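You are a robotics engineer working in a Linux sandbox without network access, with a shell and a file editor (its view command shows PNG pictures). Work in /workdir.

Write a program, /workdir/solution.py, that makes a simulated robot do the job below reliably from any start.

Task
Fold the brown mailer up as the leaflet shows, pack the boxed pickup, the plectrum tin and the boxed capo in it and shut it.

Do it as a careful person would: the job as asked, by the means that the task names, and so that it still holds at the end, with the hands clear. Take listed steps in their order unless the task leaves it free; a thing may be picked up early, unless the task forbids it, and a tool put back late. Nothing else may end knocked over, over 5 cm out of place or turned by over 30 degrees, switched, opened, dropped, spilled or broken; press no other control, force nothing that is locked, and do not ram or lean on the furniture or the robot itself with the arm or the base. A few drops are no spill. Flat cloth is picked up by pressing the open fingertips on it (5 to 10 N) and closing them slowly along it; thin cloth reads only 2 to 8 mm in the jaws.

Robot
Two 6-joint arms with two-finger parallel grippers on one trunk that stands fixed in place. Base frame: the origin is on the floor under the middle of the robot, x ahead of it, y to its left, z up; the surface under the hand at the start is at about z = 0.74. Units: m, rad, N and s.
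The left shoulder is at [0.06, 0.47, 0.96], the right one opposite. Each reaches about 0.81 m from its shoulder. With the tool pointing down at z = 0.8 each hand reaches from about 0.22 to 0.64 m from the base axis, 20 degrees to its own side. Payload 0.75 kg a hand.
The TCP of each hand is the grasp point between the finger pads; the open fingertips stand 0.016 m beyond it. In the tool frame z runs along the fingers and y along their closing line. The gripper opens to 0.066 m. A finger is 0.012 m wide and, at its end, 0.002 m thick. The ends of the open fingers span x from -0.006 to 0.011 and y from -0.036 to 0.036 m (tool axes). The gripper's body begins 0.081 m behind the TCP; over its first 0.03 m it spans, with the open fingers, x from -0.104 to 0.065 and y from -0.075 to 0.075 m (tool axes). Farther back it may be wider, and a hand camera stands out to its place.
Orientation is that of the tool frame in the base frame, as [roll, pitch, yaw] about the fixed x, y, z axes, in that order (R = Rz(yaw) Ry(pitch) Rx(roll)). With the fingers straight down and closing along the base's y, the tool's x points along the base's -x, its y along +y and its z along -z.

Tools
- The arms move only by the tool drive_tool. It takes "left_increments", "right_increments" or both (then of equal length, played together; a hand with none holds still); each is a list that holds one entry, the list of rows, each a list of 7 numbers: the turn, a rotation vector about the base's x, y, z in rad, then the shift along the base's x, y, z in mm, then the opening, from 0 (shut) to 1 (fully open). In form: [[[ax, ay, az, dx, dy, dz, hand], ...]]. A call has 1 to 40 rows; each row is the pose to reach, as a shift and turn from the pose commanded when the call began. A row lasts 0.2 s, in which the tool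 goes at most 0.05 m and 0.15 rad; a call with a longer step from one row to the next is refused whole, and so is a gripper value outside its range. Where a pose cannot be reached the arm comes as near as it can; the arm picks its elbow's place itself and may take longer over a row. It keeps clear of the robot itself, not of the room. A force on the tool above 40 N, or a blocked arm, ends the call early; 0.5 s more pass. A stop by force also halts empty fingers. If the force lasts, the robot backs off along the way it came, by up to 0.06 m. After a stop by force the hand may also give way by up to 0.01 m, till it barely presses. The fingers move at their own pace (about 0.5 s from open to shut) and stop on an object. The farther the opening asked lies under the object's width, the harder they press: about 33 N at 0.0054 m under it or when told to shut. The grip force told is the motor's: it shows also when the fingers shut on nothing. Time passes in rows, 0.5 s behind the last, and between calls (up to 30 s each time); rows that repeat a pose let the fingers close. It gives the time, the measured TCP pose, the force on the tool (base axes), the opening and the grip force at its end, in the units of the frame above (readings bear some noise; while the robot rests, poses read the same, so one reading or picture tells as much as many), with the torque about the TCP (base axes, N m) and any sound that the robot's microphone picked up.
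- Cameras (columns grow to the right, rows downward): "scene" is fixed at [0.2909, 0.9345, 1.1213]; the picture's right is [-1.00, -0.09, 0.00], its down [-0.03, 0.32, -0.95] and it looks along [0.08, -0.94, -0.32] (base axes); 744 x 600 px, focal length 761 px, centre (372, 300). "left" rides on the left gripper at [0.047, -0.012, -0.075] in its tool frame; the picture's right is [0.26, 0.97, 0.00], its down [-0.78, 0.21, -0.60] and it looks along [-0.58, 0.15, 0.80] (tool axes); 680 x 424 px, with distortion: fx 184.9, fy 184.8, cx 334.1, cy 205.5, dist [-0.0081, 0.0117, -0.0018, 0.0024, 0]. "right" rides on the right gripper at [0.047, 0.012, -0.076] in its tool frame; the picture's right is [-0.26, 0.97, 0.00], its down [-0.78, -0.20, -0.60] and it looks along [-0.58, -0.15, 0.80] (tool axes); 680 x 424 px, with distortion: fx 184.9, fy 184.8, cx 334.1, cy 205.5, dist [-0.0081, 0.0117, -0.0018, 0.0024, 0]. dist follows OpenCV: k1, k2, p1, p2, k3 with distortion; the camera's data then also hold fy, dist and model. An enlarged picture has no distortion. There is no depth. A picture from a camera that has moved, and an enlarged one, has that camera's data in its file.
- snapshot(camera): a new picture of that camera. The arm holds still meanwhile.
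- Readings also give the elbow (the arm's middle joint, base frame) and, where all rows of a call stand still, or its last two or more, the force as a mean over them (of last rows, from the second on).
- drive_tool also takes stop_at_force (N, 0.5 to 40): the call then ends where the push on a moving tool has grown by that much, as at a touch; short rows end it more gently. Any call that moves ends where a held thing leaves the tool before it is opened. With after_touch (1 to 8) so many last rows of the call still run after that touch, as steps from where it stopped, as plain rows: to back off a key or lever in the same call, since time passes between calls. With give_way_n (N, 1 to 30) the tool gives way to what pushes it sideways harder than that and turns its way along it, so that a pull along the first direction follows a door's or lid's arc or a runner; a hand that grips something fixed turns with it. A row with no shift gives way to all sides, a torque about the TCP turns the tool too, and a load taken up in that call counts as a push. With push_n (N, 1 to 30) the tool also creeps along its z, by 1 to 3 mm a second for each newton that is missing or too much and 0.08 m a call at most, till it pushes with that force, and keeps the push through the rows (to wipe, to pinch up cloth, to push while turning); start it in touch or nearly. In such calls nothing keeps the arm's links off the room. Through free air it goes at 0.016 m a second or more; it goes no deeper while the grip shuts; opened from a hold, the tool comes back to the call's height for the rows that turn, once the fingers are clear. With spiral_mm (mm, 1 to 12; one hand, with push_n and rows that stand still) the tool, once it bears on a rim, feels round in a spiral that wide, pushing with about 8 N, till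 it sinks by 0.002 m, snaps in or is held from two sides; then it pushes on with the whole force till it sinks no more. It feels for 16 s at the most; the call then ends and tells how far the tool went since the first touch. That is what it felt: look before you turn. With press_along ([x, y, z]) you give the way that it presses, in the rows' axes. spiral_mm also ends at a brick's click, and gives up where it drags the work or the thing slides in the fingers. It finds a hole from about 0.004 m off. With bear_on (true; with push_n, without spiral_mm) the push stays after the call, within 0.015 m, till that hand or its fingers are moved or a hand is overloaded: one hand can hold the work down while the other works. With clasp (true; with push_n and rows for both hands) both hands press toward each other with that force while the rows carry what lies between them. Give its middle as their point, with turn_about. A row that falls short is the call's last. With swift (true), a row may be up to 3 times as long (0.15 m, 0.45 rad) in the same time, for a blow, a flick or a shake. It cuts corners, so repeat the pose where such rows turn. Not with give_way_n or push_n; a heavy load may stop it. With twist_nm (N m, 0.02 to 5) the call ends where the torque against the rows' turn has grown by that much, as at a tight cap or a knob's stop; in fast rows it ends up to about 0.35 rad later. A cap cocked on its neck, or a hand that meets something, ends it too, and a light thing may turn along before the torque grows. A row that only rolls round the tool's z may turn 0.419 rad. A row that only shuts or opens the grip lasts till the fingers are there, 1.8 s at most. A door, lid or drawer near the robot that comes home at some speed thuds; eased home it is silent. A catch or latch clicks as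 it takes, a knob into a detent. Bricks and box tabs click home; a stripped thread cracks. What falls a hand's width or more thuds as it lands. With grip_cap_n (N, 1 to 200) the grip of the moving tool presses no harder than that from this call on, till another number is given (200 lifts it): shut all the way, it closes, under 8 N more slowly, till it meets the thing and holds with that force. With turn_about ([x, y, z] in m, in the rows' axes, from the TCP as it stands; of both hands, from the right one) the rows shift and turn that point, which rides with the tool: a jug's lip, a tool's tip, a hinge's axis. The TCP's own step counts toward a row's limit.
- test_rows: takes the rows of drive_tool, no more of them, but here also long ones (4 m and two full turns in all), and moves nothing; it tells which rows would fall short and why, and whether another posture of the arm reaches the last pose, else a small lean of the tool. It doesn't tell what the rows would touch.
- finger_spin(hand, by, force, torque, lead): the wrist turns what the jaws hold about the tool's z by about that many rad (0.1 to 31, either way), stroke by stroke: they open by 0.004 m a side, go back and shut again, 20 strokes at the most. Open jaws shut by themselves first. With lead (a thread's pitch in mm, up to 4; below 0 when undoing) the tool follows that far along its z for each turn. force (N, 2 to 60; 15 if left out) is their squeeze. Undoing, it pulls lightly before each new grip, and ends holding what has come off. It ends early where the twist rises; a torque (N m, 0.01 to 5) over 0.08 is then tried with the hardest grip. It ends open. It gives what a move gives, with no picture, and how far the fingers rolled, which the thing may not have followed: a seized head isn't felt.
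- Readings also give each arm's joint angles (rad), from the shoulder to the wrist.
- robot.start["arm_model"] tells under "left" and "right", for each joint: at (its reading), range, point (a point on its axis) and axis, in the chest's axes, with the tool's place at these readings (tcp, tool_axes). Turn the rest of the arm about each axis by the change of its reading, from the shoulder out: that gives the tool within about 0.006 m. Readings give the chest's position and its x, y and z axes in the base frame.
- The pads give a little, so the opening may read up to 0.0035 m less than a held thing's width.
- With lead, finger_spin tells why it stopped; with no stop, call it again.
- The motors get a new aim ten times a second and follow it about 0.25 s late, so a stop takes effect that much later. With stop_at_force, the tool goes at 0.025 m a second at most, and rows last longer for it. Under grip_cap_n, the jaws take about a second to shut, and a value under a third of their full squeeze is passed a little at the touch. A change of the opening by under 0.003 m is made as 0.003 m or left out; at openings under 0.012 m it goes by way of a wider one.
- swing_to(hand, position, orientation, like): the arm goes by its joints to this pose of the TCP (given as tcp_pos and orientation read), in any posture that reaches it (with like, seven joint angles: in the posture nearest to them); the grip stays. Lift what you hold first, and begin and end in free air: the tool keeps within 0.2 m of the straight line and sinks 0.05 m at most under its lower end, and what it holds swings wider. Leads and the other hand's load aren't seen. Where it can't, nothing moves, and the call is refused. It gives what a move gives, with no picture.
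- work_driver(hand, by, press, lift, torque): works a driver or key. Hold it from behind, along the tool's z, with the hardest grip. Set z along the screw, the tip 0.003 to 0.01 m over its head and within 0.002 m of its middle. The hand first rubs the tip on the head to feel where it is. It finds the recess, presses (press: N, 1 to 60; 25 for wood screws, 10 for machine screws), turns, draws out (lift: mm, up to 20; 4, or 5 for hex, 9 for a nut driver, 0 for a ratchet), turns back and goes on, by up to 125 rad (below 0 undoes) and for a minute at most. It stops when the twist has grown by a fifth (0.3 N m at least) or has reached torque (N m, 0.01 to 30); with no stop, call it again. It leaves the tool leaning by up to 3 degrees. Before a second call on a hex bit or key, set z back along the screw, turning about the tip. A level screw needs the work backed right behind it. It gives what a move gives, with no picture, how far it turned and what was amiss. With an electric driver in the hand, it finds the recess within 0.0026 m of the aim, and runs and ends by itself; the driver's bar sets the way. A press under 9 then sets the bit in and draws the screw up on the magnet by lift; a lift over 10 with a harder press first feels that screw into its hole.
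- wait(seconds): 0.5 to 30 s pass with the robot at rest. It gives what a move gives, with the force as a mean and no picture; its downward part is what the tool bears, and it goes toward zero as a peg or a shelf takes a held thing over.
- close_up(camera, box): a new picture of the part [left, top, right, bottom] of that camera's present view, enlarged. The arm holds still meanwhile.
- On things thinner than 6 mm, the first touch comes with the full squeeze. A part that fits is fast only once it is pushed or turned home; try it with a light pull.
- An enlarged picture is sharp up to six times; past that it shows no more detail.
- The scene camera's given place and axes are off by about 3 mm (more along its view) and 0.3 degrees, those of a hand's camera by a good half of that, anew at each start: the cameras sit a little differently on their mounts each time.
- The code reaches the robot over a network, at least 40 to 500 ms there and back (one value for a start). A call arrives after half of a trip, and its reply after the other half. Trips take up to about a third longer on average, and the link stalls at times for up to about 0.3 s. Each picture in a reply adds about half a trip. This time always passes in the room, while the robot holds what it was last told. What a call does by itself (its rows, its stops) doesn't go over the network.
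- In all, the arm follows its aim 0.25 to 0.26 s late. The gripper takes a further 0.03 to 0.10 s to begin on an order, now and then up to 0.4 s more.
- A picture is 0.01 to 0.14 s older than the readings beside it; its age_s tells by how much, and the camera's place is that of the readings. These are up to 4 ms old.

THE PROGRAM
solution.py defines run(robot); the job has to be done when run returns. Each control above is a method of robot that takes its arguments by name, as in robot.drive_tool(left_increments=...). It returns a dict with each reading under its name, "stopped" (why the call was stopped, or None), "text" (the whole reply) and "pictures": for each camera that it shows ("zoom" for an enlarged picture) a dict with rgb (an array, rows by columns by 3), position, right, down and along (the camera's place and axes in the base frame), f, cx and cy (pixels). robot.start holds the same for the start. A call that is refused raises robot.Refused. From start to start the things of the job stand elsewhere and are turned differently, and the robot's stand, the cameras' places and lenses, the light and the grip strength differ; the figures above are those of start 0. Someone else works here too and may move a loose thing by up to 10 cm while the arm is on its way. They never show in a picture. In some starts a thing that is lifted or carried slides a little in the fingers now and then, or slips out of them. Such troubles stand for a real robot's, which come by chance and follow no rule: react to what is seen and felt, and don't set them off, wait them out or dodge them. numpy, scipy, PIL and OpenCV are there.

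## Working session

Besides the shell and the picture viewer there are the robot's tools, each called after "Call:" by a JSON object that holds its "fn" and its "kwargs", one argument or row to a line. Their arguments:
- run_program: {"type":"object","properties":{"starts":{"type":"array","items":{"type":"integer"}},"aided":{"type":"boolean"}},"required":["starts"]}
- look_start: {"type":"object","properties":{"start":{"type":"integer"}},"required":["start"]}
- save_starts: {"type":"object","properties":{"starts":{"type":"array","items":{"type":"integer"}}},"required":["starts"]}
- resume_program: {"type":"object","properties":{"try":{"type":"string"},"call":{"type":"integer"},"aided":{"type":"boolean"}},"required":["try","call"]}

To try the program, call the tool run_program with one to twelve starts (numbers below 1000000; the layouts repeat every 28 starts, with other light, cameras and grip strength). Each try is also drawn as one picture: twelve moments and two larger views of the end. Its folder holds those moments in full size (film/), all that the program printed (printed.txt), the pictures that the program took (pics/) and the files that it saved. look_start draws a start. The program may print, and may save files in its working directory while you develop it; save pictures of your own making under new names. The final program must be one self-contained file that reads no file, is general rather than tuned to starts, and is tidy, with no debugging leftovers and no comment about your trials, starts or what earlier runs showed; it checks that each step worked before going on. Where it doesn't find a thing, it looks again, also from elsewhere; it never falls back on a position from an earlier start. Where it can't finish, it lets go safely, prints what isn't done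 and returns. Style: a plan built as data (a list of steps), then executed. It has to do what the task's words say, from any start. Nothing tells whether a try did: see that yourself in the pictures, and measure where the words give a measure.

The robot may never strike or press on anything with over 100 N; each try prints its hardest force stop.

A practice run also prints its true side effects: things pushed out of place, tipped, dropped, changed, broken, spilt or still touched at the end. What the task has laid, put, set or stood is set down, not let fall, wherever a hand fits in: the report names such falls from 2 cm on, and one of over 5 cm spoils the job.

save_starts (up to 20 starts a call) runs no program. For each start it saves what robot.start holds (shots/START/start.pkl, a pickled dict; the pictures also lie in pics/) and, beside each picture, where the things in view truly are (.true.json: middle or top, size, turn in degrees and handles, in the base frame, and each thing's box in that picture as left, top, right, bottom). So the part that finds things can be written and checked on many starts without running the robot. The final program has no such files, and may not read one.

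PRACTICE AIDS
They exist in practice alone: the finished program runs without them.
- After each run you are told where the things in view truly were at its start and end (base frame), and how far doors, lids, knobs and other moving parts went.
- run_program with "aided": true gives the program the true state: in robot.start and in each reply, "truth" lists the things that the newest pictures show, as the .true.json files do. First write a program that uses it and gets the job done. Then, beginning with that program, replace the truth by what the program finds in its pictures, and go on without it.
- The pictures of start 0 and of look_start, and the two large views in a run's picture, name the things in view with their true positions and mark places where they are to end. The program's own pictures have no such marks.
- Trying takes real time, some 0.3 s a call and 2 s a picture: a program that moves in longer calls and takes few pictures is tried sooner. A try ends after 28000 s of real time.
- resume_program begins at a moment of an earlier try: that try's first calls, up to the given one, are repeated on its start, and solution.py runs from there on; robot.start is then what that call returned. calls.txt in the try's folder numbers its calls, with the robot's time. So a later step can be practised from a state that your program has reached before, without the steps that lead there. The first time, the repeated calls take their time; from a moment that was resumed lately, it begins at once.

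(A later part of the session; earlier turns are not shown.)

```bash
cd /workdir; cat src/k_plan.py
```

```text
# ------------------------------------------------------------------ the steps of the job

# Places (x, y, yaw) for the mailer at which both arms have room for a stage of the work.
CREASING_PLACE = (315, 100, 0)
FOLDING_PLACE = (405, 98, -4)
PACKING_PLACE = (345, 10, 0)
SHUTTING_PLACE = (370, 100, 0)
BOARD_LINE = -156  # the work needs the table to the left of this y
SLOTS = {"pickup": -50, "tin": 50, "capo": 0}


def within(job, limits):
    return all(low <= job.mailer[name] <= high for name, (low, high) in limits.items())


def find_goods(job):
    """Look for the board, and for the things that have not been lifted yet."""
    if not job.things:
        job.locate(["board"])
    job.locate([name for name in SIZES if name not in job.lifted],
               np.concatenate([corners(block) for block in job.things.values()]))
    if job.board_home is None:
        job.board_home = job.things["board"].centre


def push_board(job, onward, distance):
    perform(job, "right", [board_push(job.mailer, job.things["board"], onward, distance, lean)
                           for lean in (0, 7, -8, -20, -35, 14, 20)], handled=job.things)
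    job.things = {name: block._replace(centre=block.centre + onward * distance)
                  for name, block in job.things.items()}
    find_goods(job)


def board_is_clear(job):
    return job.packed == set(SLOTS) or corners(job.things["board"])[:, 1].max() < BOARD_LINE


def clear_board(job):
    """Push the board to the right, square to one of its edges."""
    board, options = job.things["board"], []
    for onward in np.concatenate([board.rot.T[:2], -board.rot.T[:2]]):
        if onward[1] < -0.3:
            distance = (BOARD_LINE - 12 - corners(board)[:, 1].max()) / onward[1]
            x = corners(board)[:, 0] + onward[0] * distance
            options.append((distance + 3 * max(185 - x.min(), x.max() - 660, 0), distance, onward))
    _, distance, onward = min(options, key=lambda option: option[0])
    push_board(job, onward, distance)


def board_is_home(job):
    return np.linalg.norm(job.things["board"].centre - job.board_home) < 25


def return_board(job):
    board = job.things["board"]
    way = (job.board_home - board.centre) @ board.rot
    axis = np.abs(way[:2]).argmax()
    push_board(job, board.rot[:, axis] * np.sign(way[axis]), abs(way[axis]))


def is_near(job, place, slack):
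    """Whether the mailer lies near a place; it has to be nearer after a hand has lacked room."""
    return np.all(np.abs(np.subtract(job.mailer.place, place)) * (3 if job.cramped else 1) < slack)


def working_place(job):
    return CREASING_PLACE if job.mailer["back"] < 70 else FOLDING_PLACE


def blank_is_square(job):
    return (job.locked or is_near(job, working_place(job), (15, 15, 6))
            or (job.mailer["front"] > 42 and not job.cramped))


def square_blank(job):
    """Press on the blank with both hands, and slide it as far as they can to its place."""
    m = job.mailer
    for name in SIDES:
        let_go(job, name)
    places = {"right": [(0, -135), (0, -205), (0, -55), (190, -115)],
              "left": [(0, 135), (0, 55), (0, 205), (190, 40), (0, 0)]}
    for reach in (1, 0.6, 0.3):
        shapes = [m.moved(working_place(job), share) for share in np.linspace(0, reach, 5)]
        strokes = {name: [
            blank_drag(name, shapes, u, v, lean) for u, v in places[name] for lean in (20, 8, 32, 45)
            if panel_at(u, v) not in m.raised()
            and min(job.arms[name].radius(shape.point(u, v, 0)) for shape in shapes) > STIFF]
            for name in SIDES}
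        for pair in pairs(job, strokes, m.raised()):
            in_step(job, pair)
            return job.inspect()
    raise Failed("the blank is out of reach")


def anchor(job, name, places, *tasks):
    """Press the mailer on the table while the other hand works on it."""
    for hand in SIDES:
        let_go(job, hand)
    shapes = [moment.mailer for strokes in tasks for moment in strokes[0][::-3]]
    perform_hold(job, name, "table", anchors(job.mailer, name, places, 15, shapes), tasks)
    job.arms[name].sliding *= 0.3


def perform_hold(job, name, what, options, tasks, spared=()):
    stroke = Stroke(job, best_hold(job, name, options, tasks, spared)).go()
    job.holding[name] = what
    return stroke


def raise_wall(job, wall):
    """Lift a wall by its left ear, and keep it up."""
    ear, (peak, slants, bends, places) = f"left {wall} ear", {
        "back": (80, (25, 32, 18), (20, 30), [(40, 0), (40, -30), (25, -30)]),
        "front": (65, (20, 30, 10), (35, 25), [(-45, 0), (-45, -30), (-45, 20)])}[wall]

    def lifts(push):
        return [ear_lift(job.mailer, wall, "left", lean, push) for lean in (0, 10, -10)]

    def raises(m):
        return [ear_raise(m, wall, "left", slant, peak, bend) for slant in slants for bend in bends]

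    def ear_is_up():
        return job.mailer.on(ear, *PANELS[ear].outline.mean(axis=0))[2] > TABLE + 9.5

    anchor(job, "right", places, lifts(8), raises(job.mailer.but({ear: 22})))
    for push in (8, 9.5, 6.5):
        if not ear_is_up():
            perform(job, "left", lifts(push))
            job.inspect(ear)
    if not ear_is_up():
        raise Failed(f"the {ear} stayed on the table")
    perform(job, "left", raises(job.mailer))
    job.holding["left"] = "ear"
    let_go(job, "right")
    job.inspect(wall, ear)
    if job.mailer[wall] < peak - 25:
        raise Failed(f"the {wall} wall did not come up")


def fold_back_wall(job):
    """Fold the back wall so far over that it springs back to upright."""
    if job.mailer["back"] < 35:
        raise_wall(job, "back")
    over = perform(job, "right", [wing_over(job.mailer, "right", slant, (*FOLDING_PLACE[:2], yaw))
                                  for yaw in (-5, 0) for slant in (20, 30, 10)])
    job.holding["right"] = "wing"
    let_go(job, "left")
    over.go()
    press = perform(job, "left", [wall_press(job.mailer, lean, azimuth, closing) for lean in (15, 30)
                                  for azimuth in (90, 135) for closing in (0, 90)])
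    for stroke in (over, press, over, press):
        stroke.go()
    job.park("left")
    over.go()
    job.holding["right"] = None
    job.mailer = job.mailer.but({"left back ear": -40, "right back ear": -40})
    job.inspect("back", "left back ear", "right back ear")


def fold_back_ear(job, side):
    strokes = [ear_in(job.mailer, "back", side, azimuths, lean, height, 6)
               for lean, height in ((50, 14), (56, 19))
               for azimuths in ((75, 90, 120), (85, 85, 120), (85, 100, 120), (85, 85, 110))]
    anchor(job, OTHER[side], [(-25, -20 * SIDES[side]), (-25, -50 * SIDES[side])], strokes)
    perform(job, side, strokes)
    let_go(job, OTHER[side])
    job.inspect("back", "left back ear", "right back ear")


def front_ears(m, side):
    return [ear_in(m.but({"front": 90}), "front", side, [azimuth] * 3, lean, 40, 10)
            for lean in (12, 25) for azimuth in (90, 135, 180, 45)]


def flaps(m, side):
    return [flap_roll(m.but({"front": 90}), side, u, tilt, spin)
            for u, tilt in ((-5, 5), (-10, 10)) for spin in (0, 180, -180)]


def hold_front(job, name, *tasks):
    """Have a hand hold the front wall upright; tasks make the strokes that the other is to do."""
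    if job.holding[name] == "front wall":
        return
    if job.mailer["front"] < 42:
        raise_wall(job, "front")
        hold_front(job, "right", front_ears)
        return hold_front(job, name, *tasks)
    stroke = perform_hold(job, name, "front wall",
                          [wall_top(job.mailer, name, v, slant, FOLDING_PLACE)
                           for slant in (25, 35, 45, 15) for v in (15, 30, 0, 50, 65)],
                          [task(job.mailer.moved(FOLDING_PLACE), OTHER[name]) for task in tasks],
                          [name + " front ear"])
    let_go(job, OTHER[name])
    stroke.go()
    job.inspect("front", "left front ear", "right front ear")


def fold_front_ear(job, side):
    if OTHER[side] in job.locked:
        hold_side(job, OTHER[side], PACKING_PLACE, front_ears)
    else:
        hold_front(job, OTHER[side], front_ears, *([flaps] if side == "right" else []))
    perform(job, side, front_ears(job.mailer, side))
    job.inspect(f"{side} front ear", "back")


def hold_side(job, name, place, *tasks):
    """Have a hand draw the mailer to a place by its side wall, and hold it there."""
    if job.holding[name] != "side wall":
        let_go(job, OTHER[name])
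        stroke = perform_hold(job, name, "side wall",
                              [wall_side(job.mailer, name, u, tilt, place)
                               for u, tilt in ((-10, 25), (-20, 15), (0, 35), (-25, 25))],
                              [task(job.mailer.moved(place), OTHER[name]) for task in tasks])
        job.rig.trim(name)
        stroke.go()
        job.inspect()


def heave(job, name, rise):
    """The hand that holds the mailer lifts it, or sets it down again."""
    way = job.arms[name].way._replace(force=np.zeros(3))
    moved = way._replace(pos=way.pos + UP * rise, stay=0.6)
    job.rig.follow(name, way._replace(stay=0.6), moved, moved._replace(force=UP * 8 * min(np.sign(rise), 0)))


def seat_tabs(job, side, clicks):
    """From a low squeeze on a rolled wall, push its tabs down into their slots till they click.

    Rocking the jaws lifts the tabs over the base, and a light grip drags them down by friction.
    """
    arm, rig, along = job.arms[side], job.rig, job.mailer.rot[:, 0] * SIDES[side]
    low = arm.way
    for rise, cap, force in ((0, 8, 20), (10, 13, 25), (22, 8, 22)):
        if rig.clicks < clicks + 2:
            held = low._replace(pos=low.pos + UP * rise)
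            if rise:
                rig.follow(side, held._replace(gap=15.0, stay=0.4), held)
            rig.follow(side, held._replace(rot=rot_exp(along * -0.14) @ low.rot, stay=0.4), held)
            rig.cap = cap
            rig.follow(side, held._replace(stay=0.6),
                       *(Way(held.pos - UP * depth, low.rot, 0.0, -UP * force * share, 12)
                         for depth, share in ((2, 0.6), (6, 0.95), (12, 1))), rest=4)
            there = low._replace(pos=vec(*low.pos[:2], arm.tip()[0][2]))
            rig.follow(side, there, there._replace(gap=15.0))
            rig.cap = FULL_GRIP
    top = Way(low.pos + UP * 58 - np.cross(UP, along) * 2, rot_exp(along * -0.07) @ low.rot)
    above = top._replace(pos=top.pos + UP * 14)
    rig.follow(side, above._replace(gap=18.0), above)
    for push in (17, 25):
        if rig.clicks < clicks + 2:
            rig.trim(side)
            rig.follow(side, top, top._replace(force=-UP * push, stay=0.8), top, above)


def hold_for_flap(job, side):
    if OTHER[side] in job.locked:
        hold_side(job, OTHER[side], PACKING_PLACE, flaps)
    else:
        hold_front(job, OTHER[side], flaps)


def lift_flap(job, side):
    """Bend a side flap up a little; the other hand lifts the mailer to let a finger under it."""
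    hold_for_flap(job, side)
    stroke = perform(job, side, [flap_lift(roll, side) for roll in flaps(job.mailer, side)])
    for rise in (51, -51):
        heave(job, OTHER[side], rise)
        stroke.go()
    job.inspect(side + " outer", "back")


def roll_flap(job, side):
    """Roll a side flap over the ears, which lie low enough only while the back wall is upright."""
    holder, clicks = OTHER[side], job.rig.clicks - job.clicks[side]
    hold_for_flap(job, side)
    for _ in range(2):
        if not job.locked and not within(job, {"back": (88.5, 93.5)}):
            perform(job, side, [wall_upright(job.mailer, side, slant) for slant in (20, 30, 10, 45)])
            job.inspect("back")
    stroke = perform(job, side, flaps(job.mailer, side))
    while stroke.moments:
        stroke.go()
    seat_tabs(job, side, clicks)
    job.clicks[side] = job.rig.clicks - clicks
    if job.clicks[side] >= 2:
        job.locked.add(side)
        job.mailer = job.last_seen = job.mailer.but({"front": 90, "back": 90})
        let_go(job, holder)
    job.inspect(side + " outer", side + " inner", holder + " front ear", holder + " back ear")


def bring(job, place, slack):
    """Draw the open box to a place, unless it is near it."""
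    if not is_near(job, place, slack):
        name = "left" if job.mailer["y"] + place[1] > 150 else "right"
        hold_side(job, name, place)
        let_go(job, name)


def packings(job, name, pitch):
    """Ways to pack a thing; those come first that do not carry it over the others."""
    m, block = job.mailer, job.things[name]
    others = [job.things[other] for other in job.things if other not in (name, "board")]

    def room(points):
        flat = [(*point[:2], block.centre[2], 0) for point in points]
        return from_blocks(np.array(flat), stack(others)) if others else np.full(len(flat), 99)

    beside = block.centre + np.outer((1, -1), block.rot[:, 1] * block.half[1])
    margins = (4.5, 4.5) if inside(m, block.centre) else np.clip(room(beside) / 2 - 1, 2, 10)
    turns = (m["yaw"] - bearing(block.rot[:, 0])) % 180 + vec(0, -180, 180, -360)
    place = m.local(block.centre)[:2]
    vias = sorted(itertools.product((-70, 0, 70, 140, 210), (-210, -270, min(place[1], -240))),
                  key=lambda via: np.linalg.norm(via - place))
    strokes = [packing(m, block, margins, pitch, SLOTS[name], turn, via, corner)
               for turn in sorted(turns, key=abs) for via in [place] + vias
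               for corner in (1, 0.4)]
    return sorted(strokes, key=lambda stroke: np.sum(
        room([moment.way.pos for moment in stroke[4:]]) < 18))


def best_packing(job, name):
    for pitch in (0, 11, 20):
        for choice in choices(job, "right", packings(job, name, pitch), handled=job.things):
            return choice
    raise Cramped(f"no room to take the {name}")


def hover(job, name):
    """Take the right hand over a thing, till a look from there shows it right between the jaws."""
    for _ in range(3):
        block = job.things[name]
        stroke = Stroke(job, best_packing(job, name))
        seen, score = settle_anyhow([stroke.view], name, block)
        if score < 0.55:
            raise Failed(f"the {name} is no longer where it was")
        job.things[name] = seen
        if np.linalg.norm(corners(seen) - corners(block), axis=1).max() < 3.5:
            break
    return stroke


def lay_free(job, name):
    """Whether a fallen thing is seen clear of the walls; if not, the box is slid to and fro."""
    with suppress(Failed):
        job.retrieve(name)
        block = job.things[name]
        against = np.all(np.abs(job.mailer.local(corners(block))[:, :2]) < (75, 126), axis=1).any()
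        if inside(job.mailer, block.centre) or not against:
            return True
    for shift in (30, -35):
        bring(job, PACKING_PLACE + vec(0, shift, 0), (10, 10, 5))
    return False


def slip_in_jaws(job, name, stroke, grasp):
    """How far along its length a thing sits from where the jaws were meant to have it."""
    block, first = job.things.pop(name), name not in job.lifted
    job.lifted.add(name)
    stroke.go()
    job.rig.trim("right")
    pos, rot = job.arms["right"].tip()
    turn = rot @ grasp.rot.T
    held = Block(turn @ block.rot, pos + turn @ (block.centre - grasp.pos), block.half)
    view = job.snap("right")
    seen, score = recognise(view, held, stroke.view, block)
    view.hide([(*corner, 22) for corner in (corners(held) + held.centre) / 2])
    job.confirm(view)
    if score < 0.5 and first:
        raise Failed(f"the {name} does not sit in the jaws as it should")
    if score < 0.5:
        return 0.0
    slip = (seen.centre - held.centre) @ job.mailer.rot[:, 0]
    if abs(slip) > 16 or corners(seen)[:, 2].min() < corners(held)[:, 2].min() - 12:
        raise Failed(f"the {name} has slid in the jaws")
    return slip


def carry_in(job, name):
    """Pick a thing up, see how it sits in the jaws, set it down in the mailer and see it lie there."""
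    stroke = hover(job, name)
    job.rig.cap = 18
    job.way_back = [moment.way for moment in stroke.moments[-6::-1]]
    stroke.go()
    if abs(job.arms["right"].gap - 2 * job.things[name].half[1]) > 5:
        raise Failed(f"the {name} is not in the jaws")
    job.rig.laden = True
    stroke.shift(-slip_in_jaws(job, name, stroke, job.way_back[-2]) * job.mailer.rot[:, 0])
    stroke.go()
    job.rig.unload()
    stroke.go()
    job.inspect()
    job.retrieve(name)


def is_stowed(job, name):
    """Whether a thing lies in the mailer: in its slot, unless there is no room to move it there."""
    block = job.things[name]
    astray = np.abs(job.mailer.local(corners(block))[:, 1] - SLOTS[name]).max() > 38
    return inside(job.mailer, block.centre) and (job.cramped or not astray)


def pack(job, name):
    bring(job, PACKING_PLACE, (22, 22, 9))
    find_goods(job)
    if name not in job.lifted or lay_free(job, name):
        if not is_stowed(job, name):
            carry_in(job, name)
        if is_stowed(job, name):
            del job.things[name]
            job.packed.add(name)


def put_back(job):
    """Take the thing that the right hand holds back the way it came, and let go of it there."""
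    pos, rot = job.arms["right"].tip()
    nearest = np.argmin([np.linalg.norm((way.pos - pos) * vec(1, 1, 0.1)) + 20 * np.linalg.norm(way.rot - rot)
                         for way in job.way_back])
    job.rig.follow("right", *job.way_back[nearest:])


def tucks(m, side):
    return [tuck_fold(m, side, slant) for slant in (25, 35, 15)]


def fold_tuck(job):
    hold_side(job, "left", SHUTTING_PLACE, tucks)
    perform(job, "right", tucks(job.mailer, "right"))
    let_go(job, "left")
    job.inspect("tuck", "lid")


def fold_wings(job):
    bring(job, SHUTTING_PLACE, (25, 25, 9))
    in_step(job, best_pair(job, *({side: [wings_fold(job.mailer, side, slant, peak)
                                          for slant in (35, 42, 28)] for side in SIDES}
                                  for peak in (100, 92, 84))))
    job.inspect("left wing", "right wing", "lid")


def squeeze_wings(job):
    bring(job, SHUTTING_PLACE, (30, 30, 12))
    in_step(job, best_pair(job, {side: [wings_squeeze(job.mailer, side, slant)
                                         for slant in (30, 20, 40, 10)] for side in SIDES}))
    job.inspect("left wing", "right wing", "lid", "tuck")


def shut_lid(job):
    strokes = [lid_shut(job.mailer, v, lean) for v in (-55, -45) for lean in (0, -15, 15, -30)]
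    perform_hold(job, "right", "table", [back_stop(job.mailer, "right", lean, azimuth)
                                         for lean in (42, 35) for azimuth in (72, 80)], [strokes])
    perform(job, "left", strokes)
    let_go(job, "right")
    job.inspect("lid", "tuck")


Step = namedtuple("Step", "title action check")


def make_plan():
    def step(title, action, check, *arguments):
        return Step(title, lambda job: action(job, *arguments), lambda job: check(job, *arguments))

    def fold(title, action, limits, unless, *arguments):
        """A step that is done when creases are within limits, or when they no longer matter."""
        return Step(title, lambda job: action(job, *arguments),
                    lambda job: unless(job, *arguments) or within(job, limits))

    def wings(low, high):
        return {f"{side} wing": (low, high) for side in SIDES}

    def locked(job, side="right"):
        return side in job.locked

    def shut(job):
        return within(job, {"lid": (78, 100)})

    return [
        step("find the mailer", survey, lambda job: job.calibrated),
        step("find the goods", find_goods, lambda job: job.board_home is not None),
        step("push the board aside", clear_board, board_is_clear),
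        step("lay the blank square", square_blank, blank_is_square),
        fold("fold the back wall up", fold_back_wall, {"back": (75, 110)}, locked),
        *(fold(f"turn the {side} back ear in", fold_back_ear, {f"{side} back ear": (66, 120)},
               locked, side) for side in SIDES),
        *(fold(f"fold the front wall up and its {side} ear in", fold_front_ear,
               {f"{side} front ear": (66, 120)}, locked, side) for side in SIDES),
        *(entry for side in ("right", "left") for entry in (
            fold(f"lift the {side} side flap", lift_flap, {f"{side} outer": (13, 100)}, locked, side),
            step(f"roll the {side} side wall over", roll_flap, locked, side))),
        *(step(f"pack the {name}", pack, lambda job, name: name in job.packed, name)
          for name in SLOTS),
        fold("bend the tuck flap", fold_tuck, {"tuck": (50, 110)}, shut),
        fold("bend the wings", fold_wings, wings(42, 120), shut),
        fold("turn the wings in", squeeze_wings, {**wings(80, 120), "lid": (20, 100)}, shut),
        fold("shut the lid", shut_lid, {"lid": (85, 100), "tuck": (80, 110)}, lambda job: False),
        step("put the board back", return_board, board_is_home),
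    ]


def release(job):
    """Set down or let go of whatever the hands hold, and take them clear."""
    with suppress(Failed, job.robot.Refused):
        if job.rig.laden:
            put_back(job)
    job.rig.unload()
    job.doubtful = job.loose()
    for name in sorted(SIDES, key=lambda name: bool(job.holding[name])):
        if np.abs(job.arms[name].goal - PARKED).max() > 0.01:
            job.holding[name] = job.holding[name] or "something"
        with suppress(Failed, job.robot.Refused):
            let_go(job, name)
        with suppress(job.robot.Refused):
            job.rig.swing(name, PARKED)


def recover(job):
    """After trouble: get both hands clear, and look at the mailer afresh."""
    for _ in range(3):
        release(job)
        with suppress(Failed, job.robot.Refused):
            return job.calibrated and job.inspect(*CREASES)


def execute(job, plan):
    """Always carry out the first step that is not done, till none is left or one keeps failing."""
    misses = Counter()
    for _ in range(3 * len(plan)):
        step = next((step for step in plan if not step.check(job)), None)
        if step is None or misses[step] == 5:
            break
        try:
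            step.action(job)
            job.cramped = False
        except (Failed, job.robot.Refused) as trouble:
            print(f"{step.title}: {trouble}")
            job.cramped = isinstance(trouble, Cramped)
            recover(job)
        misses[step] = 0 if step.check(job) else misses[step] + 1


def run(robot):
    job, plan = Job(robot), make_plan()
    try:
        execute(job, plan)
    finally:
        release(job)
    undone = [step.title for step in itertools.dropwhile(lambda step: step.check(job), plan)]
    print("Not done: " + "; ".join(undone) if undone else "The mailer is folded, packed and shut.")
```

```bash
cd /workdir; cat src/i_pack.py src/e_goods.py
```

```text
# ------------------------------------------------------------------ strokes that pack and shut

GRASP = about_v(-16) @ attitude(0, 0, -90)
GRIP_HEIGHT = 5.5


def packing(m, block, margins, pitch, v, turn, via, corner):
    """Take a thing across its width, carry it low and set it down in the mailer.

    The fingers come down at some margins from its sides, steeper than usual by a pitch. The hand
    turns by an angle at a place on its way, then goes round a corner that keeps it wide of the
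    lid's wing. Near a side wall it leans inwards.
    """
    def held(share):
        lean = 12 * (block.half[1] > block.half[2]) * np.clip((share * v + (1 - share) * aside * within) / 50, -1, 1)
        return m.rot @ about_w((share - 1) * turn) @ about_u(lean) @ about_v((1 - share) * pitch)

    def carrying(pos, share=1.0):
        wary = m.moved(m.place - vec(10, 10, 0), m.local(pos)[1] < -155)
        return Moment(Way(pos, held(share) @ GRASP, speed=70), wary)

    def leg(start, end, shares=(1, 1)):
        count = int(max(np.linalg.norm(end - start) / 26, abs(turn * (shares[1] - shares[0])) / 16)) + 1
        return [carrying(start + t * (end - start), np.interp(t, (0, 1), shares))
                for t in np.arange(1, count + 1) / count]

    within, aside = inside(m, block.centre), m.local(block.centre) @ about_w(-turn)[:, 1]
    width, rot, back = 2 * block.half[1], held(1) @ GRASP, held(1) @ UP
    grasp = block.centre + held(0) @ vec(-4, 0, GRIP_HEIGHT - block.half[2])
    down = m.point(-4, v, CARD + block.half[1] * abs(held(1)[2, 1])) + back * GRIP_HEIGHT
    above = down + back * 86
    midway, beside = m.point(*via, 42), m.point(-20, -150, 42)
    bend = m.point(via[0] + corner * (-20 - via[0]), via[1], 42)
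    raised, gap = vec(*beside[:2], above[2]), width + sum(margins)
    astride = grasp + block.rot[:, 1] * (margins[0] - margins[1]) / 2
    level = rot_exp(np.cross(UP, block.rot[:, 2])) @ held(0) @ GRASP
    taking = [Moment(Way(astride + held(0) @ UP * (75 if within else 55), level, gap), m),
              Moment(Way(astride, level, gap), m),
              Moment(Way(grasp, level, speed=100, stay=1.2), m, True),
              carrying(grasp + UP * 28, 0)]
    if within:
        way = leg(down + back * 28, down + back * 28, (0, 1))
        way[-1] = pause(way[-1])
    else:
        way = (leg(grasp + UP * 28, midway, (0, 0)) + leg(midway, midway, (0, 0.85))
               + leg(midway, bend, (0.85, 0.85)) + leg(bend, beside, (0.85, 1)))
        way[-1] = pause(way[-1])
        way += leg(beside, raised) + leg(raised, above)
    return taking + way + [
        Moment(Way(down + back * 8, rot), m), Moment(Way(down, rot, 0.0, -UP * 2, 20, 0.4), m),
        Moment(Way(down, rot, width + 7, speed=100), m, True),
        Moment(Way(down + back * 30, rot, width + 7), m),
        Moment(Way(above + back * 10 - m.rot[:, 0] * 10, rot, width + 7), m)]


def tuck_fold(m, side, slant):
    """Pinch the tuck flap from its side, and turn it in while the lid stays where it is."""
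    s, start, peak, rest = SIDES[side], m["tuck"], 126, 58

    def moment(angle, gap=0.0, back=0.0):
        return grip(m.but({"tuck": angle}), "tuck", 283, 56 * s, s * (90 - slant), gap, back=back)

    return ([moment(start, 40, 50), moment(start, 40)]
            + [moment(angle) for angle in np.linspace(start, peak, 5)]
            + [stay(moment(peak), RELAXING / 2), moment((peak + rest) / 2), moment(rest), moment(rest, 26), moment(rest, 26, 50)])


def wings_fold(m, side, slant, peak):
    """For either hand: pinch a wing and turn it in, in turn with the other hand.

    The lid leans back meanwhile, so that the wings pass over the side walls.
    """
    def moment(right, left, lid, gap=0.0, back=0.0):
        shape = m.but({"right wing": right, "left wing": left, "lid": lid})
        return grip(shape, side + " wing", 200, 119 * SIDES[side], SIDES[side] * slant, gap,
                    back=back)

    right, left, lid, rest = m["right wing"], m["left wing"], m["lid"], 0.53 * peak
    return ([moment(right, left, lid, 40, 55), moment(right, left, lid, 40), moment(right, left, lid)]
            + [moment(angle, left, -6) for angle in np.linspace(right, peak, 5)[1:]]
            + [stay(moment(peak, left, -6), RELAXING), moment(75, left, -6)]
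            + [moment(rest, angle, -6) for angle in np.linspace(left, peak, 5)]
            + [stay(moment(rest, peak, -6), RELAXING), moment(rest, 75, -6)]
            + [moment(rest, rest, 0, gap, back) for gap, back in ((0, 0), (26, 0), (26, 55))])


def wings_squeeze(m, side, slant):
    """For either hand: roll a wing on, squeeze it flat against the lid and bend the lid by it.

    The finger slides towards the crease as it pushes, so that it does not shove the mailer away.
    """
    s, wing = SIDES[side], side + " wing"

    def moment(angle, gap, load=0.0, lid=m["lid"], back=0.0):
        shape = m.but({"right wing": angle, "left wing": angle, "lid": lid})
        rot = grip(shape, "lid", 0, 0, s * (90 - slant)).way.rot
        reach = np.interp(angle, (45, 97), (53, 38))
        tip = shape.on(wing, 200, (86.8 + reach) * s, -3 if gap else 1.5) - rot[:, 2] * back
        return Moment(Way(tip - rot[:, 1] * gap / 2, rot, gap, shape.axes(wing)[:, 2] * load), shape)

    start = min(m["right wing"], m["left wing"], 60) - 8
    return ([moment(start, 60, back=40), moment(start, 60), moment(72, 66, 1.2), moment(97, 66, 2.7),
             moment(120, 50, 3), moment(140, 36, 2), moment(156, 24, 1)]
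            + slowly([moment(174, 0, lid=lid) for lid in np.linspace(m["lid"], 68, 4)]
                     + [moment(152, 26, lid=54), moment(122, 44, lid=40)], 70)
            + [moment(90, 52, lid=32), moment(90, 52, lid=32, back=45)])


def lid_shut(m, v, lean):
    """Open jaws take the edge between lid and tuck flap, lead the flap in and press the lid home."""
    def moment(lid, tuck, on_lid=0.0, on_tuck=0.0, free=0.0, rise=0.0):
        shape = m.but({"lid": lid, "tuck": tuck})
        rear = shape.on("lid", 217, v, -2.5)
        span = (1 - free) * (rear - shape.on("tuck", 290, v, -2.5)) + free * JAWS * m.rot[:, 0]
        y, x, gap = unit(span), m.rot[:, 1], min(np.linalg.norm(span), JAWS)
        rot = np.stack([x, y, np.cross(x, y)], axis=1) @ about_v(lean)
        force = shape.axes("lid")[:, 2] * on_lid + shape.axes("tuck")[:, 2] * on_tuck
        return Moment(Way(rear - y * gap / 2 + UP * rise, rot, gap, force, 25), shape)

    lid, tuck = np.clip(m["lid"], 40, 50), m["tuck"]
    return [moment(lid, tuck, rise=45), moment(lid, tuck), moment(50, tuck + 8, 0.5, 0.4),
            moment(51, 80, 0.4, 1.6), moment(52, 100, 0.6, 2.8),
            stay(moment(52, 120, 1.0, 4.0)), moment(60, 120, 1.4, 4.0), moment(67, 116, 1.8, 3.6),
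            moment(69, 108, 3, free=0.5), moment(72, 108, 3, free=1), moment(80, 100, 4, free=1),
            moment(90, 90, 5, free=1), stay(moment(91, 90, 10, free=1), 3),
            moment(90, 90, free=1), moment(90, 90, free=1, rise=45)]
# ------------------------------------------------------------------ seeing the goods

SIZES = {"board": vec(130, 240, 8), "pickup": vec(95, 42, 21), "tin": vec(58, 42, 16),
         "capo": vec(80, 30, 17)}
BOARD_RIM = 3.0
CONVINCING = {"board": 0.58, "pickup": 0.6, "tin": 0.73, "capo": 0.6}


def marks(view, name):
    """Two images for a thing: how much each spot looks like its top, and like nothing else."""
    if name not in view.marks:
        r, g, b = np.moveaxis(view.rgb, 2, 0)
        white = b - 2 * np.abs(r - b) - 2 * np.abs(r - g)
        colour = np.clip({"board": (g - r) / view.light / 0.33,
                          "pickup": white, "plain pickup": 1.5 * white,
                          "tin": (r - g - np.abs(g - b)) / 0.4,
                          "capo": (g - b - np.abs(r - g)) / 0.3}[name], 0, 2)
        whole = cv2.morphologyEx(colour, cv2.MORPH_CLOSE, np.ones((7, 7)))
        telling = 3 * (whole - colour) / (whole + 0.3) if name == "pickup" else whole
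        view.marks[name] = whole, np.minimum(telling, 1)
    return view.marks[name]


def moved_points(block, moves, points):
    """Where some points of a thing are after each of some moves (shift, turn) in its own axes."""
    turns = Rotation.from_rotvec(moves[:, 3:], degrees=True).as_matrix()
    return block.centre + (points @ turns.transpose(0, 2, 1) + moves[:, None, :3]) @ block.rot.T


def likeness(views, name, block, moves, width):
    """How well some views show a thing's top, after each of some moves."""
    half = block.half - vec(1, 1, 0) * BOARD_RIM * (name == "board")
    sides = [vec(1, 0, 0), vec(0, 1, 0), vec(-1, 0, 0), vec(0, -1, 0)]
    outward = np.repeat(sides, 9, axis=0)
    rim = (outward + UP + np.cross(UP, outward) * np.tile(np.linspace(-0.8, 0.8, 9), 4)[:, None]) * half
    points = moved_points(block, moves, np.concatenate(
        [rim - outward * width, rim + outward * width, rim * vec(0.6, 0.45, 1)]))
    edges = seen = telling = 0
    for view in views:
        pixels, (whole, own) = view.project(points), marks(view, name)
        inner, outer, _ = np.split(view.sample(whole, pixels), 3, axis=1)
        free = np.prod(np.split(view.sample(view.free, pixels), 3, axis=1)[:2], axis=0)
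        edges = edges + dots(np.tanh((inner - outer) / 0.3), free)
        telling = telling + np.split(view.sample(own * view.free, pixels), 3, axis=1)[2].sum(axis=1)
        seen = seen + free.sum(axis=1)
    return edges / (seen + 6) * np.minimum(telling / (seen + 1) / 0.25, 1)


def search(block, reach, rating):
    """Move a thing by about a reach till a rating of its moves is best; also tell that rating."""
    random = np.random.default_rng(0)
    for scale in (1, 0.6, 0.35, 0.2, 0.12, 0.07, 0.04):
        moves = random.normal(size=(500, 6)) * reach * scale
        moves[0] = 0
        scores = rating(block, moves, scale)
        move = moves[scores.argmax()]
        block = block._replace(centre=block.centre + block.rot @ move[:3],
                               rot=block.rot @ rot_exp(np.radians(move[3:])))
    return block, scores.max()


def settle(views, name, block, reach=(8, 8, 0, 0, 0, 8)):
    """A thing that lies flat near a supposed place, as some views show it, and how well they do."""
    blur = max(0.9, *(1.7 * np.linalg.norm(view.pose()[0] - block.centre) / view.focus[0]
                      for view in views))
    return search(block, vec(*reach),
                  lambda block, moves, scale: likeness(views, name, block, moves, blur + 4 * scale))


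def looks_of(name):
    return [name, "plain pickup"] if name == "pickup" else [name]


def settle_anyhow(views, name, block):
    """As settle, for a thing that may also lie aslant or with its print downwards."""
    found = []
    for look in looks_of(name):
        if all(score < 0.75 for _, score in found):
            flat, score = settle(views, look, block)
            aslant, better = settle(views, look, flat, (5, 5, 5, 8, 8, 4))
            found += [(flat, score), (aslant, better - 0.07)][:1 if score > 0.78 else 2]
    return max(found, key=lambda option: option[1])


def find_fallen(views, name, place, floor):
    """A thing that lies near a place, perhaps on its side, and how well some views show it."""
    moves = np.random.default_rng(0).uniform(-1, 1, (6000, 6)) * vec(55, 55, 0, 0, 0, 90)
    found = []
    for axes, handicap in (([0, 1, 2], 0), ([0, 2, 1], 0.05)):
        half = SIZES[name][axes] / 2
        middle = Block(np.eye(3), vec(*place[:2], TABLE + 4 + half[2]), half)
        scores = np.max([likeness(views, look, middle, moves, 6) for look in looks_of(name)], axis=0)
        for _ in range(4):
            move = moves[scores.argmax()]
            centre = middle.centre + move[:3]
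            block, score = settle_anyhow(
                views, name, Block(about_w(move[5]), centre + UP * (floor(centre) - 4), half))
            found.append((block, score - handicap))
            scores[np.linalg.norm((moves - move) * vec(1, 1, 0, 0, 0, 0.5), axis=1) < 14] = -1
    return max(found, key=lambda option: option[1])


def recognise(view, block, earlier_view, earlier_block):
    """A thing in the jaws, told by the print on its top as it was seen earlier, and how well."""
    top = np.array([(x, y, 1) for x in np.linspace(-0.95, 0.95, 40)
                    for y in np.linspace(-0.8, 0.8, 14)]) * block.half

    def printed(view, block, moves):
        light = np.log(view.sample(view.light, view.project(moved_points(block, moves, top))) + 0.02)
        surround = uniform_filter(light.reshape(-1, 40, 14), (1, 7, 5)).reshape(light.shape)
        return units(np.tanh((light - surround) * 4))

    pattern = printed(earlier_view, earlier_block, np.zeros((1, 6)))[0]
    return search(block, vec(7, 1, 3, 0, 3, 1),
                  lambda block, moves, _: printed(view, block, moves) @ pattern)


def find_thing(views, name, points, floor):
    """A thing near some points as views show it best, and how well; floor gives what it rests on."""
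    near = np.any([np.linalg.norm(TABLE_GRID - point, axis=-1) < 140 for point in points], axis=0)
    half, pixels = SIZES[name] / 2, [view.project(TABLE_GRID + UP * (SIZES[name][2] + 4)) for view in views]
    seen = [view.sample(view.free, where) for view, where in zip(views, pixels)]
    evidence = sum(view.sample(marks(view, name)[1], where) * free
                   for view, where, free in zip(views, pixels, seen)) / (sum(seen) + 0.01)
    scores, yaws = match(evidence * WORKTOP * near, lambda at: np.all(np.abs(at) < half[:2], axis=-1),
                         range(0, 180, 10), 3)
    found = []
    while len(found) < 14 and all(score < 0.8 for _, score in found):
        cell = np.unravel_index(scores.argmax(), scores.shape)
        place = TABLE_GRID[cell]
        block = Block(about_w(yaws[cell]), place + UP * (floor(place) + half[2]), half)
        found.append(settle(views, name, block))
        scores[np.linalg.norm(TABLE_GRID - place, axis=-1) < 25] = -1
    return max(found, key=lambda option: option[1])
```

```bash
cd /workdir; cat src/f_job.py src/g_stroke.py
```

```text
# ------------------------------------------------------------------ moving and looking

class Job:
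    """The robot, and what it knows of the things on the table."""

    def __init__(self, robot):
        self.robot, self.rig = robot, Rig(robot)
        self.arms = self.rig.arms
        self.cameras = {name: View(robot.start["pictures"][name], arm)
                        for name, arm in self.arms.items()}
        self.random = np.random.default_rng(1)
        self.mailer, self.last_seen, self.doubtful = None, None, ()
        self.things, self.way_back = {}, []
        self.holding = dict.fromkeys(SIDES)
        self.calibrated, self.cramped, self.board_home = False, False, None
        self.clicks, self.locked, self.packed, self.lifted = Counter(), set(), set(), set()

    def standing(self, name):
        arm = self.arms[name]
        return balls(arm, arm.goal, arm.way.gap)

    def parked(self, name):
        return balls(self.arms[name], PARKED, JAWS)

    def room(self, name):
        blocks = FURNITURE + list(self.things.values())
        for error in (0, -16, 16)[:3 if self.doubtful else 1] if self.mailer else ():
            blocks += panel_blocks(self.mailer.but(
                {crease: self.mailer[crease] + error for crease in self.doubtful}))
        return Room(self.arms[name], self.arms[OTHER[name]], blocks)

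    def travel(self, name, q, gap=JAWS, rest=2):
        arm = self.arms[name]
        if arm.goal[4] * q[4] < 0:
            self.travel(name, REARED[np.sign(arm.goal[4])], arm.way.gap, rest=0)
            self.rig.swing(name, REARED[np.sign(q[4])])
        route = self.room(name).route(arm.goal, q, max(gap, arm.way.gap))
        arm.bias = np.zeros(6)
        self.rig.play({name: arm.jointwise(route, gap)}, rest)
        if np.abs(arm.goal - arm.joints).max() > 0.1:
            self.rig.swing(name, q)

    def park(self, name):
        if np.abs(self.arms[name].goal - PARKED).max() > 0.01:
            self.travel(name, PARKED, rest=0)

    def snap(self, name):
        other = self.arms[OTHER[name]]
        return View(self.robot.snapshot(camera=name)["pictures"][name], self.arms[name],
                    balls(other, other.joints, other.gap))

    def view_from(self, name, q):
        self.travel(name, q, rest=3)
        return self.snap(name)

    def viewpoints(self, name, targets, distances, scatter, count):
        """Free postures in which a hand's camera faces one of some targets."""
        arm, room, found = self.arms[name], self.room(name), []
        for _ in range(count * 25):
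            azimuth, closing = self.random.uniform(0, 360, 2)
            rot = attitude(azimuth, self.random.uniform(0, 50), closing)
            eye = (self.random.choice(targets) + self.random.normal(0, scatter, 3) * vec(1, 1, 0)
                   - rot[:, 2] * self.random.uniform(*distances))
            q = arm.solve(Way(eye + rot @ (TIP - self.cameras[name].mount[0]), rot))
            if (q is not None and q[4] > 0.4 and abs(q[3]) < 1.7 and abs(q[5]) < 2.2
                    and 0.5 < q[2] < 2.45 and room.clearance(q, JAWS) > 40):
                found.append(q)
                if len(found) == count:
                    break
        return found

    def overview(self, name, x, y):
        return name, self.arms[name].solve(Way(vec(x, y, 990), attitude(90 * SIDES[name], 20, 90)))

    def glances(self, creases, count):
        """Postures of the free hands that together tell most about the mailer and some creases."""
        m, options = self.mailer, []
        targets = [m.point(0, 0, 30)] + [m.on(name, *PANELS[name].outline.mean(axis=0))
                                         for name in creases]
        wanted = {"x": 1.0, "y": 1.0, "yaw": 0.5, **dict.fromkeys(creases, 1.0)}
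        for name in [name for name in SIDES if not self.holding[name]]:
            hidden = self.standing(OTHER[name]) if self.holding[OTHER[name]] else ()
            options += [(name, q, self.cameras[name].imagined(q, hidden).tells(m, wanted))
                        for q in self.viewpoints(name, targets, (170, 300), 30, 36)]
        chosen, known = [], np.eye(len(wanted)) / 200
        while options and len(chosen) < count:
            name, q, told = options.pop(int(np.argmin(
                [np.trace(np.linalg.inv(known + told)) for _, _, told in options])))
            options = [option for option in options
                       if option[0] != name or np.abs(option[1] - q).max() > 0.5]
            chosen.append((name, q))
            known = known + told
        return chosen

    def look_round(self, glances):
        """Views from some postures, by one hand after the other; both end parked."""
        views = []
        for name in sorted(SIDES, key=lambda name: -np.abs(self.arms[name].goal - PARKED).max()):
            if not self.holding[name]:
                views += [self.view_from(name, q) for hand, q in glances if hand == name]
                self.park(name)
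        return views

    def loose(self):
        """The creases whose angles can change and be seen."""
        held = ["front", "back"] if self.locked else []
        held += [f"{side} {part}" for side in self.locked
                 for part in ("front ear", "back ear", "outer", "inner")]
        held += [side + " front ear" for side in SIDES if self.holding[side] == "front wall"]
        return [crease for crease in CREASES if crease not in held and "top" not in crease]

    def guesses(self, creases):
        """States to start from: what is expected, what was last seen, and what springs open."""
        m = self.mailer
        guesses = [m, self.last_seen.moved(m.place)]
        for side in SIDES:
            if side + " outer" in creases and m[side + " outer"] > 30:
                guesses += [m.but({side + " outer": outer, side + " top": 0.6 * inner,
                                   side + " inner": inner}) for outer, inner in ((48, 70), (0, 0))]
        return guesses

    def inspect(self, *creases):
        """Look at the mailer, to learn its place and the angles of some creases."""
        views, loose = [], self.loose()
        self.doubtful = wanted = doubts = [crease for crease in creases if crease in loose]
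        guesses = self.guesses(wanted)
        for count in (3, 2, 3):
            views += self.look_round(self.glances(doubts, count))
            self.mailer, doubts = interpret(views, guesses, wanted, loose)
            if agreement(views, self.mailer) < 0.55:
                self.doubtful = wanted = doubts = loose
            elif not doubts or len(views) > 3:
                break
            guesses = [self.mailer] + guesses
        if agreement(views, self.mailer) < 0.4:
            raise Failed("the mailer does not look as it should")
        self.doubtful, self.last_seen = (), self.mailer

    def confirm(self, view):
        """Make sure that the mailer has not been moved while a hand was on its way."""
        if (not any(self.holding.values()) and view.edges(self.mailer).worth.sum() > 25
                and agreement([view], self.mailer) < 0.13):
            raise Failed("the mailer is no longer where it was")

    def look_at(self, name, points, distances):
        """Two views by one hand that show as many as can be of some points, from steeply above."""
        def shown(q):
            view = self.cameras[name].imagined(q)
            sight = points - view.pose()[0]
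            open_to_view = cast(self.mailer.frames(), view.pose()[0], sight)[1] > 0.97
            return view.sample(view.free, view.project(points)[None])[0] * open_to_view * units(sight)[:, 2] ** 2

        options = [(q, shown(q)) for q in self.viewpoints(name, [points.mean(axis=0)], distances, 35, 60)]
        glances, need = [], np.ones(len(points))
        while options and len(glances) < 2:
            q, seen = max(options, key=lambda option: option[1] @ need)
            options = [option for option in options if np.abs(option[0] - q).max() > 0.5]
            glances.append((name, q))
            need = need * (1 - 0.7 * seen)
        return self.look_round(glances)

    def floor(self, place):
        """The height above the table of what a thing at some place would rest on."""
        board = self.things.get("board")
        if board and np.all(np.abs((place - board.centre) @ board.rot)[:2] < board.half[:2]):
            return 2 * board.half[2]
        return CARD if inside(self.mailer, place) else 0.0

    def locate(self, names, *expected):
        """Find things: among some points, or else all over the table and in the mailer."""
        def area(xs, ys):
            return np.array([(x, y, TABLE) for x in np.linspace(*xs, 6) for y in np.linspace(*ys, 6)])

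        searches = [("right", points, (210, 300)) for points in expected] + [
            ("right", area((230, 560), (-400, -60)), (280, 380)),
            ("right", interior(self.mailer), (210, 300)),
            ("right", area((230, 620), (-500, -200)), (240, 340)),
            ("left", area((230, 600), (-50, 350)), (280, 380))]
        for hand, points, distances in searches:
            views = self.look_at(hand, points, distances)
            for name in names if views else ():
                block, score = find_thing(views, name, points,
                                          (lambda _: 0.0) if name == "board" else self.floor)
                if score > CONVINCING[name]:
                    self.things[name] = block
                    names = [other for other in names if other != name]
            if not names:
                return
        raise Failed(f"the {names[0]} is not in view")

    def retrieve(self, name):
        """Find a thing that has been in the hand, however it has come to lie."""
        place = self.things.pop(name).centre if name in self.things else self.rig.parted
        points = np.array([(place[0] + x, place[1] + y, TABLE + 20)
                           for x in (-30, 0, 30) for y in (-30, 0, 30)])
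        found = []
        while len(found) < 3 and all(score < 0.79 for _, score in found):
            found.append(find_fallen(self.look_at("right", points, (210, 300)), name, place, self.floor))
            points = corners(found[-1][0])
        block, score = max(found, key=lambda option: option[1])
        if score > 0.68:
            self.things[name] = block
        else:
            self.locate([name])


def inside(mailer, place):
    return np.all(np.abs(mailer.local(place)[:2]) < (55, 85))


def interior(mailer):
    return np.array([mailer.point(u, v, 20) for u in (-48, 0, 48) for v in (-70, -25, 25, 70)])


def survey(job):
    """Find the flat blank, and learn from views of it where both hands truly are."""
    arms, views, score = list(job.arms.values()), [], 0
    for arm in arms:
        arm.offset = np.zeros(6)
        job.rig.swing(arm.name, PARKED)
    for name, x, y in (("left", 300, 200), ("left", 420, 280), ("right", 330, -60)):
        if score < 0.45:
            views += job.look_round([job.overview(name, x, y)])
            blank, score = find_blank(views)
    if score < 0.45:
        raise Failed("the mailer is not in view")
    job.mailer = blank
    job.mailer = fit(views, job.mailer, PLACE, (24, 18, 14, 10, 7, 5), arms)
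    for name, side in SIDES.items():
        options = [q for q in job.viewpoints(name, [job.mailer.point(40, 40 * side - 20, 0)],
                                             (180, 280), 50, 90)
                   if job.cameras[name].imagined(q).edges(job.mailer).outline.sum() > 170]
        taken = [max(options, key=lambda q: job.arms[name].tip(q)[0][2])]
        while len(taken) < 8:
            taken.append(max(options, key=lambda q: min(
                np.linalg.norm((q - other) * vec(2, 2, 2, 1.3, 1.3, 0.6)) for other in taken)))
        while taken:
            q = taken.pop(0)
            views.append(job.view_from(name, q))
            job.arms[name].camera_shift = camera_shift([v for v in views if v.arm.name == name])
            job.mailer = fit(views, job.mailer, PLACE, (24, 16, 10, 6, 4, 3), arms)
            taken.sort(key=lambda other: np.abs(other - q).max())
        job.park(name)
    for arm in arms:
        arm.way = Way(*arm.tip(arm.goal), JAWS)
    if np.percentile([agreement([view], job.mailer) for view in views], 15) < 0.5:
        raise Failed("the views of the blank do not agree")
    job.calibrated, job.last_seen = True, job.mailer
# ------------------------------------------------------------------ strokes

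# One moment of a stroke: the hand's way point, the mailer as it should then be, and whether
# the stroke pauses there for something else to happen.
Moment = namedtuple("Moment", "way mailer pause", defaults=(False,))
Choice = namedtuple("Choice", "score name stroke start swept")
HALF_ROLL = np.diag([-1.0, -1.0, 1.0])
SLACK = 6  # by so much the balls around an arm may overlap what they are kept from
STIFF = 335  # nearer than this to its shoulder, an arm is too stiff to press gently


def at(mailer, place, rot, gap=0.0, finger=0, force=(0, 0, 0)):
    """A moment with the fingertips, or that of one finger, at a place; all in the mailer's axes."""
    rot = mailer.rot @ rot
    pos = mailer.point(*place) - rot[:, 1] * finger * gap / 2
    return Moment(Way(pos, rot, gap, mailer.rot @ vec(*force)), mailer)


def grip(mailer, panel, u, v, heading, gap=0.0, force=(0, 0, 0), back=0.0):
    """A moment with the jaws about a panel; the hand lies towards a heading on the flat blank."""
    axes = mailer.axes(panel)
    z = -axes @ vec(cosd(heading), sind(heading), 0)
    rot = np.stack([np.cross(axes[:, 2], z), axes[:, 2], z], axis=1)
    return Moment(Way(mailer.on(panel, u, v) - z * back, rot, gap, mailer.rot @ vec(*force)), mailer)


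def slowly(moments, speed=25.0):
    return [moment._replace(way=moment.way._replace(speed=speed)) for moment in moments]


def stay(moment, seconds=0.8):
    return moment._replace(way=moment.way._replace(stay=seconds))


def pause(moment):
    return moment._replace(pause=True)


def rate(arm, stroke, bent, others, around, spared):
    """A stroke with the room (mm) that an arm has all along it, or None if there is none."""
    postures = []
    for moment in stroke:
        q = arm.solve(moment.way, bent)
        if q is None or (postures and np.abs(q - postures[-1]).max() > 1.3):
            return None
        postures.append(q)
    postures, swept = np.array(postures), []
    worst = 120 * min((postures - arm.limits[0]).min(), (arm.limits[1] - postures).min(),
                      (postures[:, 2].min() - arm.crook - 0.13) * 0.6,
                      (np.abs(postures[:, 4]).min() - 0.2) * 0.6)
    for q, moment in zip(postures, stroke):
        spheres = balls(arm, q, moment.way.gap)
        panels = panel_blocks(moment.mailer)
        below = stack(FURNITURE[:1] + panels)
        worst = min(worst, from_blocks(spheres, around).min(), from_balls(spheres, others).min(),
                    from_blocks(spheres[2 * len(FINGER_BALLS):], below).min() + 3,
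                    *(from_blocks(spheres, stack([panels[NAMES.index(name)]])).min() - 6
                      for name in spared))
        if worst < -SLACK:
            return None
        swept.append(spheres)
    return Choice(worst, arm.name, stroke, postures[0], np.array(swept))


def choices(job, name, strokes, others=None, handled=(), spared=(), enough=14):
    """The strokes that an arm has room for, best first; earlier ones are preferred.

    It may come near the things that it handles; even its fingers keep off the spared panels.
    """
    others = job.standing(OTHER[name]) if others is None else others
    around = stack(FURNITURE[1:] + [job.things[key] for key in job.things if key not in handled])
    found, handicap = [], min(0.3, 8 / (len(strokes) + 1))
    for rank, stroke in enumerate(strokes):
        rolled = [moment._replace(way=moment.way._replace(rot=moment.way.rot @ HALF_ROLL))
                  for moment in stroke]
        for option, bent in itertools.product((stroke, rolled), (1, -1)):
            choice = rate(job.arms[name], option, bent, others, around, spared)
            if choice:
                twist = abs(choice.start[5]) / 3 + max(abs(choice.start[3]) - 2, 0) + 3 * (1 - bent)
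                found.append(choice._replace(score=min(choice.score, 15) - handicap * rank - twist))
        if found and max(choice.score for choice in found) > enough - handicap * rank:
            break
    return sorted(found, key=lambda choice: -choice.score)


def best_choice(job, name, strokes, **wishes):
    for choice in choices(job, name, strokes, **wishes):
        return choice
    raise Cramped(f"no room for the {name} hand")


def pairs(job, strokes, spared=()):
    """Strokes for both hands that leave them room when they pass each moment together, best first."""
    found = []
    for pair in itertools.product(*(
            choices(job, name, strokes[name], job.parked(OTHER[name]), (), spared, 99)[:12]
            for name in SIDES)):
        apart = min(from_balls(*spheres).min() for spheres in zip(pair[0].swept, pair[1].swept))
        if apart > -SLACK:
            found.append((min(apart, 15) + sum(choice.score for choice in pair), pair))
    return [pair for _, pair in sorted(found, key=lambda entry: -entry[0])]


def best_pair(job, *alternatives):
    for strokes in alternatives:
        for pair in pairs(job, strokes):
            return pair
    raise Cramped("no room for both hands")


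def best_hold(job, name, options, tasks, spared):
    """The way of holding the mailer that leaves the other hand most room for its coming strokes."""
    works = [choices(job, OTHER[name], strokes, job.parked(name), enough=99) for strokes in tasks]
    best = Choice(-99, *[None] * 4)
    for rank, option in enumerate(options if all(works) else []):
        for hold in choices(job, name, [option], spared=spared):
            score = min(hold.score + 6, 15)
            for task in works:
                apart = [from_balls(hold.swept[-1], np.concatenate(work.swept)).min()
                         for work in task]
                score = min(score, max(min(work.score + 6, room) if room > -SLACK else -99
                                       for work, room in zip(task, apart)))
            best = max(best, hold._replace(score=score - 0.03 * rank), key=lambda one: one.score)
        if best.score > 13:
            break
    if best.stroke is None:
        raise Cramped(f"no room for the {name} hand to hold the mailer")
    return best


class Stroke:
    """A chosen stroke under way; making one takes the hand to its first moment."""

    def __init__(self, job, choice):
        self.job, self.name, self.moments = job, choice.name, choice.stroke[1:]
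        job.travel(choice.name, choice.start, choice.stroke[0].way.gap)
        job.rig.trim(choice.name)
        self.view = job.snap(choice.name)
        job.confirm(self.view)

    def phase(self):
        """Take the moments up to the next pause."""
        end = next((i + 1 for i, moment in enumerate(self.moments) if moment.pause), None)
        phase, self.moments = self.moments[:end], self.moments[end:] if end else []
        return phase

    def shift(self, offset):
        self.moments = [moment._replace(way=moment.way._replace(pos=moment.way.pos + offset))
                        for moment in self.moments]

    def go(self):
        carry_on(self.job, self.name, self.phase())
        return self


def carry_on(job, name, moments):
    """Follow moments of a stroke; if the other hand holds the mailer, it braces against them."""
    other = job.arms[OTHER[name]]
    stations = {name: job.arms[name].cartesian([moment.way for moment in moments])}
    if other.way.force[2] < 0 and job.holding[other.name]:
        yielding = rot_z(other.goal[0])[:, 1]
        stations[other.name] = [
            (other.goal, other.way._replace(
                force=UP * other.way.force[2] - 0.75 * yielding * (yielding @ way.force)))
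            for _, way in stations[name]]
    job.rig.play(stations)
    job.mailer = moments[-1].mailer


def perform(job, name, strokes, **wishes):
    """Make the best of some strokes, up to its first pause."""
    return Stroke(job, best_choice(job, name, strokes, **wishes)).go()


def in_step(job, pair):
    """The hands make their strokes, passing each moment together; at a pause they catch up."""
    strokes = [Stroke(job, choice) for choice in pair]
    while strokes[0].moments:
        stations = {stroke.name: [] for stroke in strokes}
        for moments in zip(*[stroke.phase() for stroke in strokes]):
            legs = [(job.arms[name], [moment.way], part[-1] if part else None)
                    for (name, part), moment in zip(stations.items(), moments)]
            count = max(len(arm.cartesian(ways, start)) for arm, ways, start in legs)
            for arm, ways, start in legs:
                stations[arm.name] += arm.cartesian(ways, start, count)
        job.rig.play(stations)
        job.mailer = moments[0].mailer
        if moments[0].pause:
            catch_up(job, *SIDES)


def catch_up(job, *names):
    """Aim beyond the goal by as much as the soft arms have fallen short of it along the table."""
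    stations = {}
    for arm in (job.arms[name] for name in names):
        lag = (arm.way.pos - arm.tip()[0]) * vec(1, 1, 0)
        lag *= 12 / max(np.linalg.norm(lag), 12)
        stations[arm.name] = arm.cartesian([arm.way._replace(pos=arm.way.pos + lag)], least=5)
    job.rig.play(stations, rest=2)


def let_go(job, name):
    """Ease off, open jaws that are pinching, and draw the hand back along its fingers."""
    if job.holding[name]:
        arm = job.arms[name]
        way = arm.way._replace(force=np.zeros(3))
        wide = min(max(way.gap, 36.0, arm.gap + 8), JAWS)
        opened = way if job.holding[name] == "table" else way._replace(gap=wide)
        job.holding[name] = None
        for back in (-way.rot[:, 2] * 45, UP * 45, UP * 0):
            with suppress(Failed):
                job.rig.follow(name, way, opened, opened._replace(pos=way.pos + back), rest=0)
                break
    job.park(name)
```

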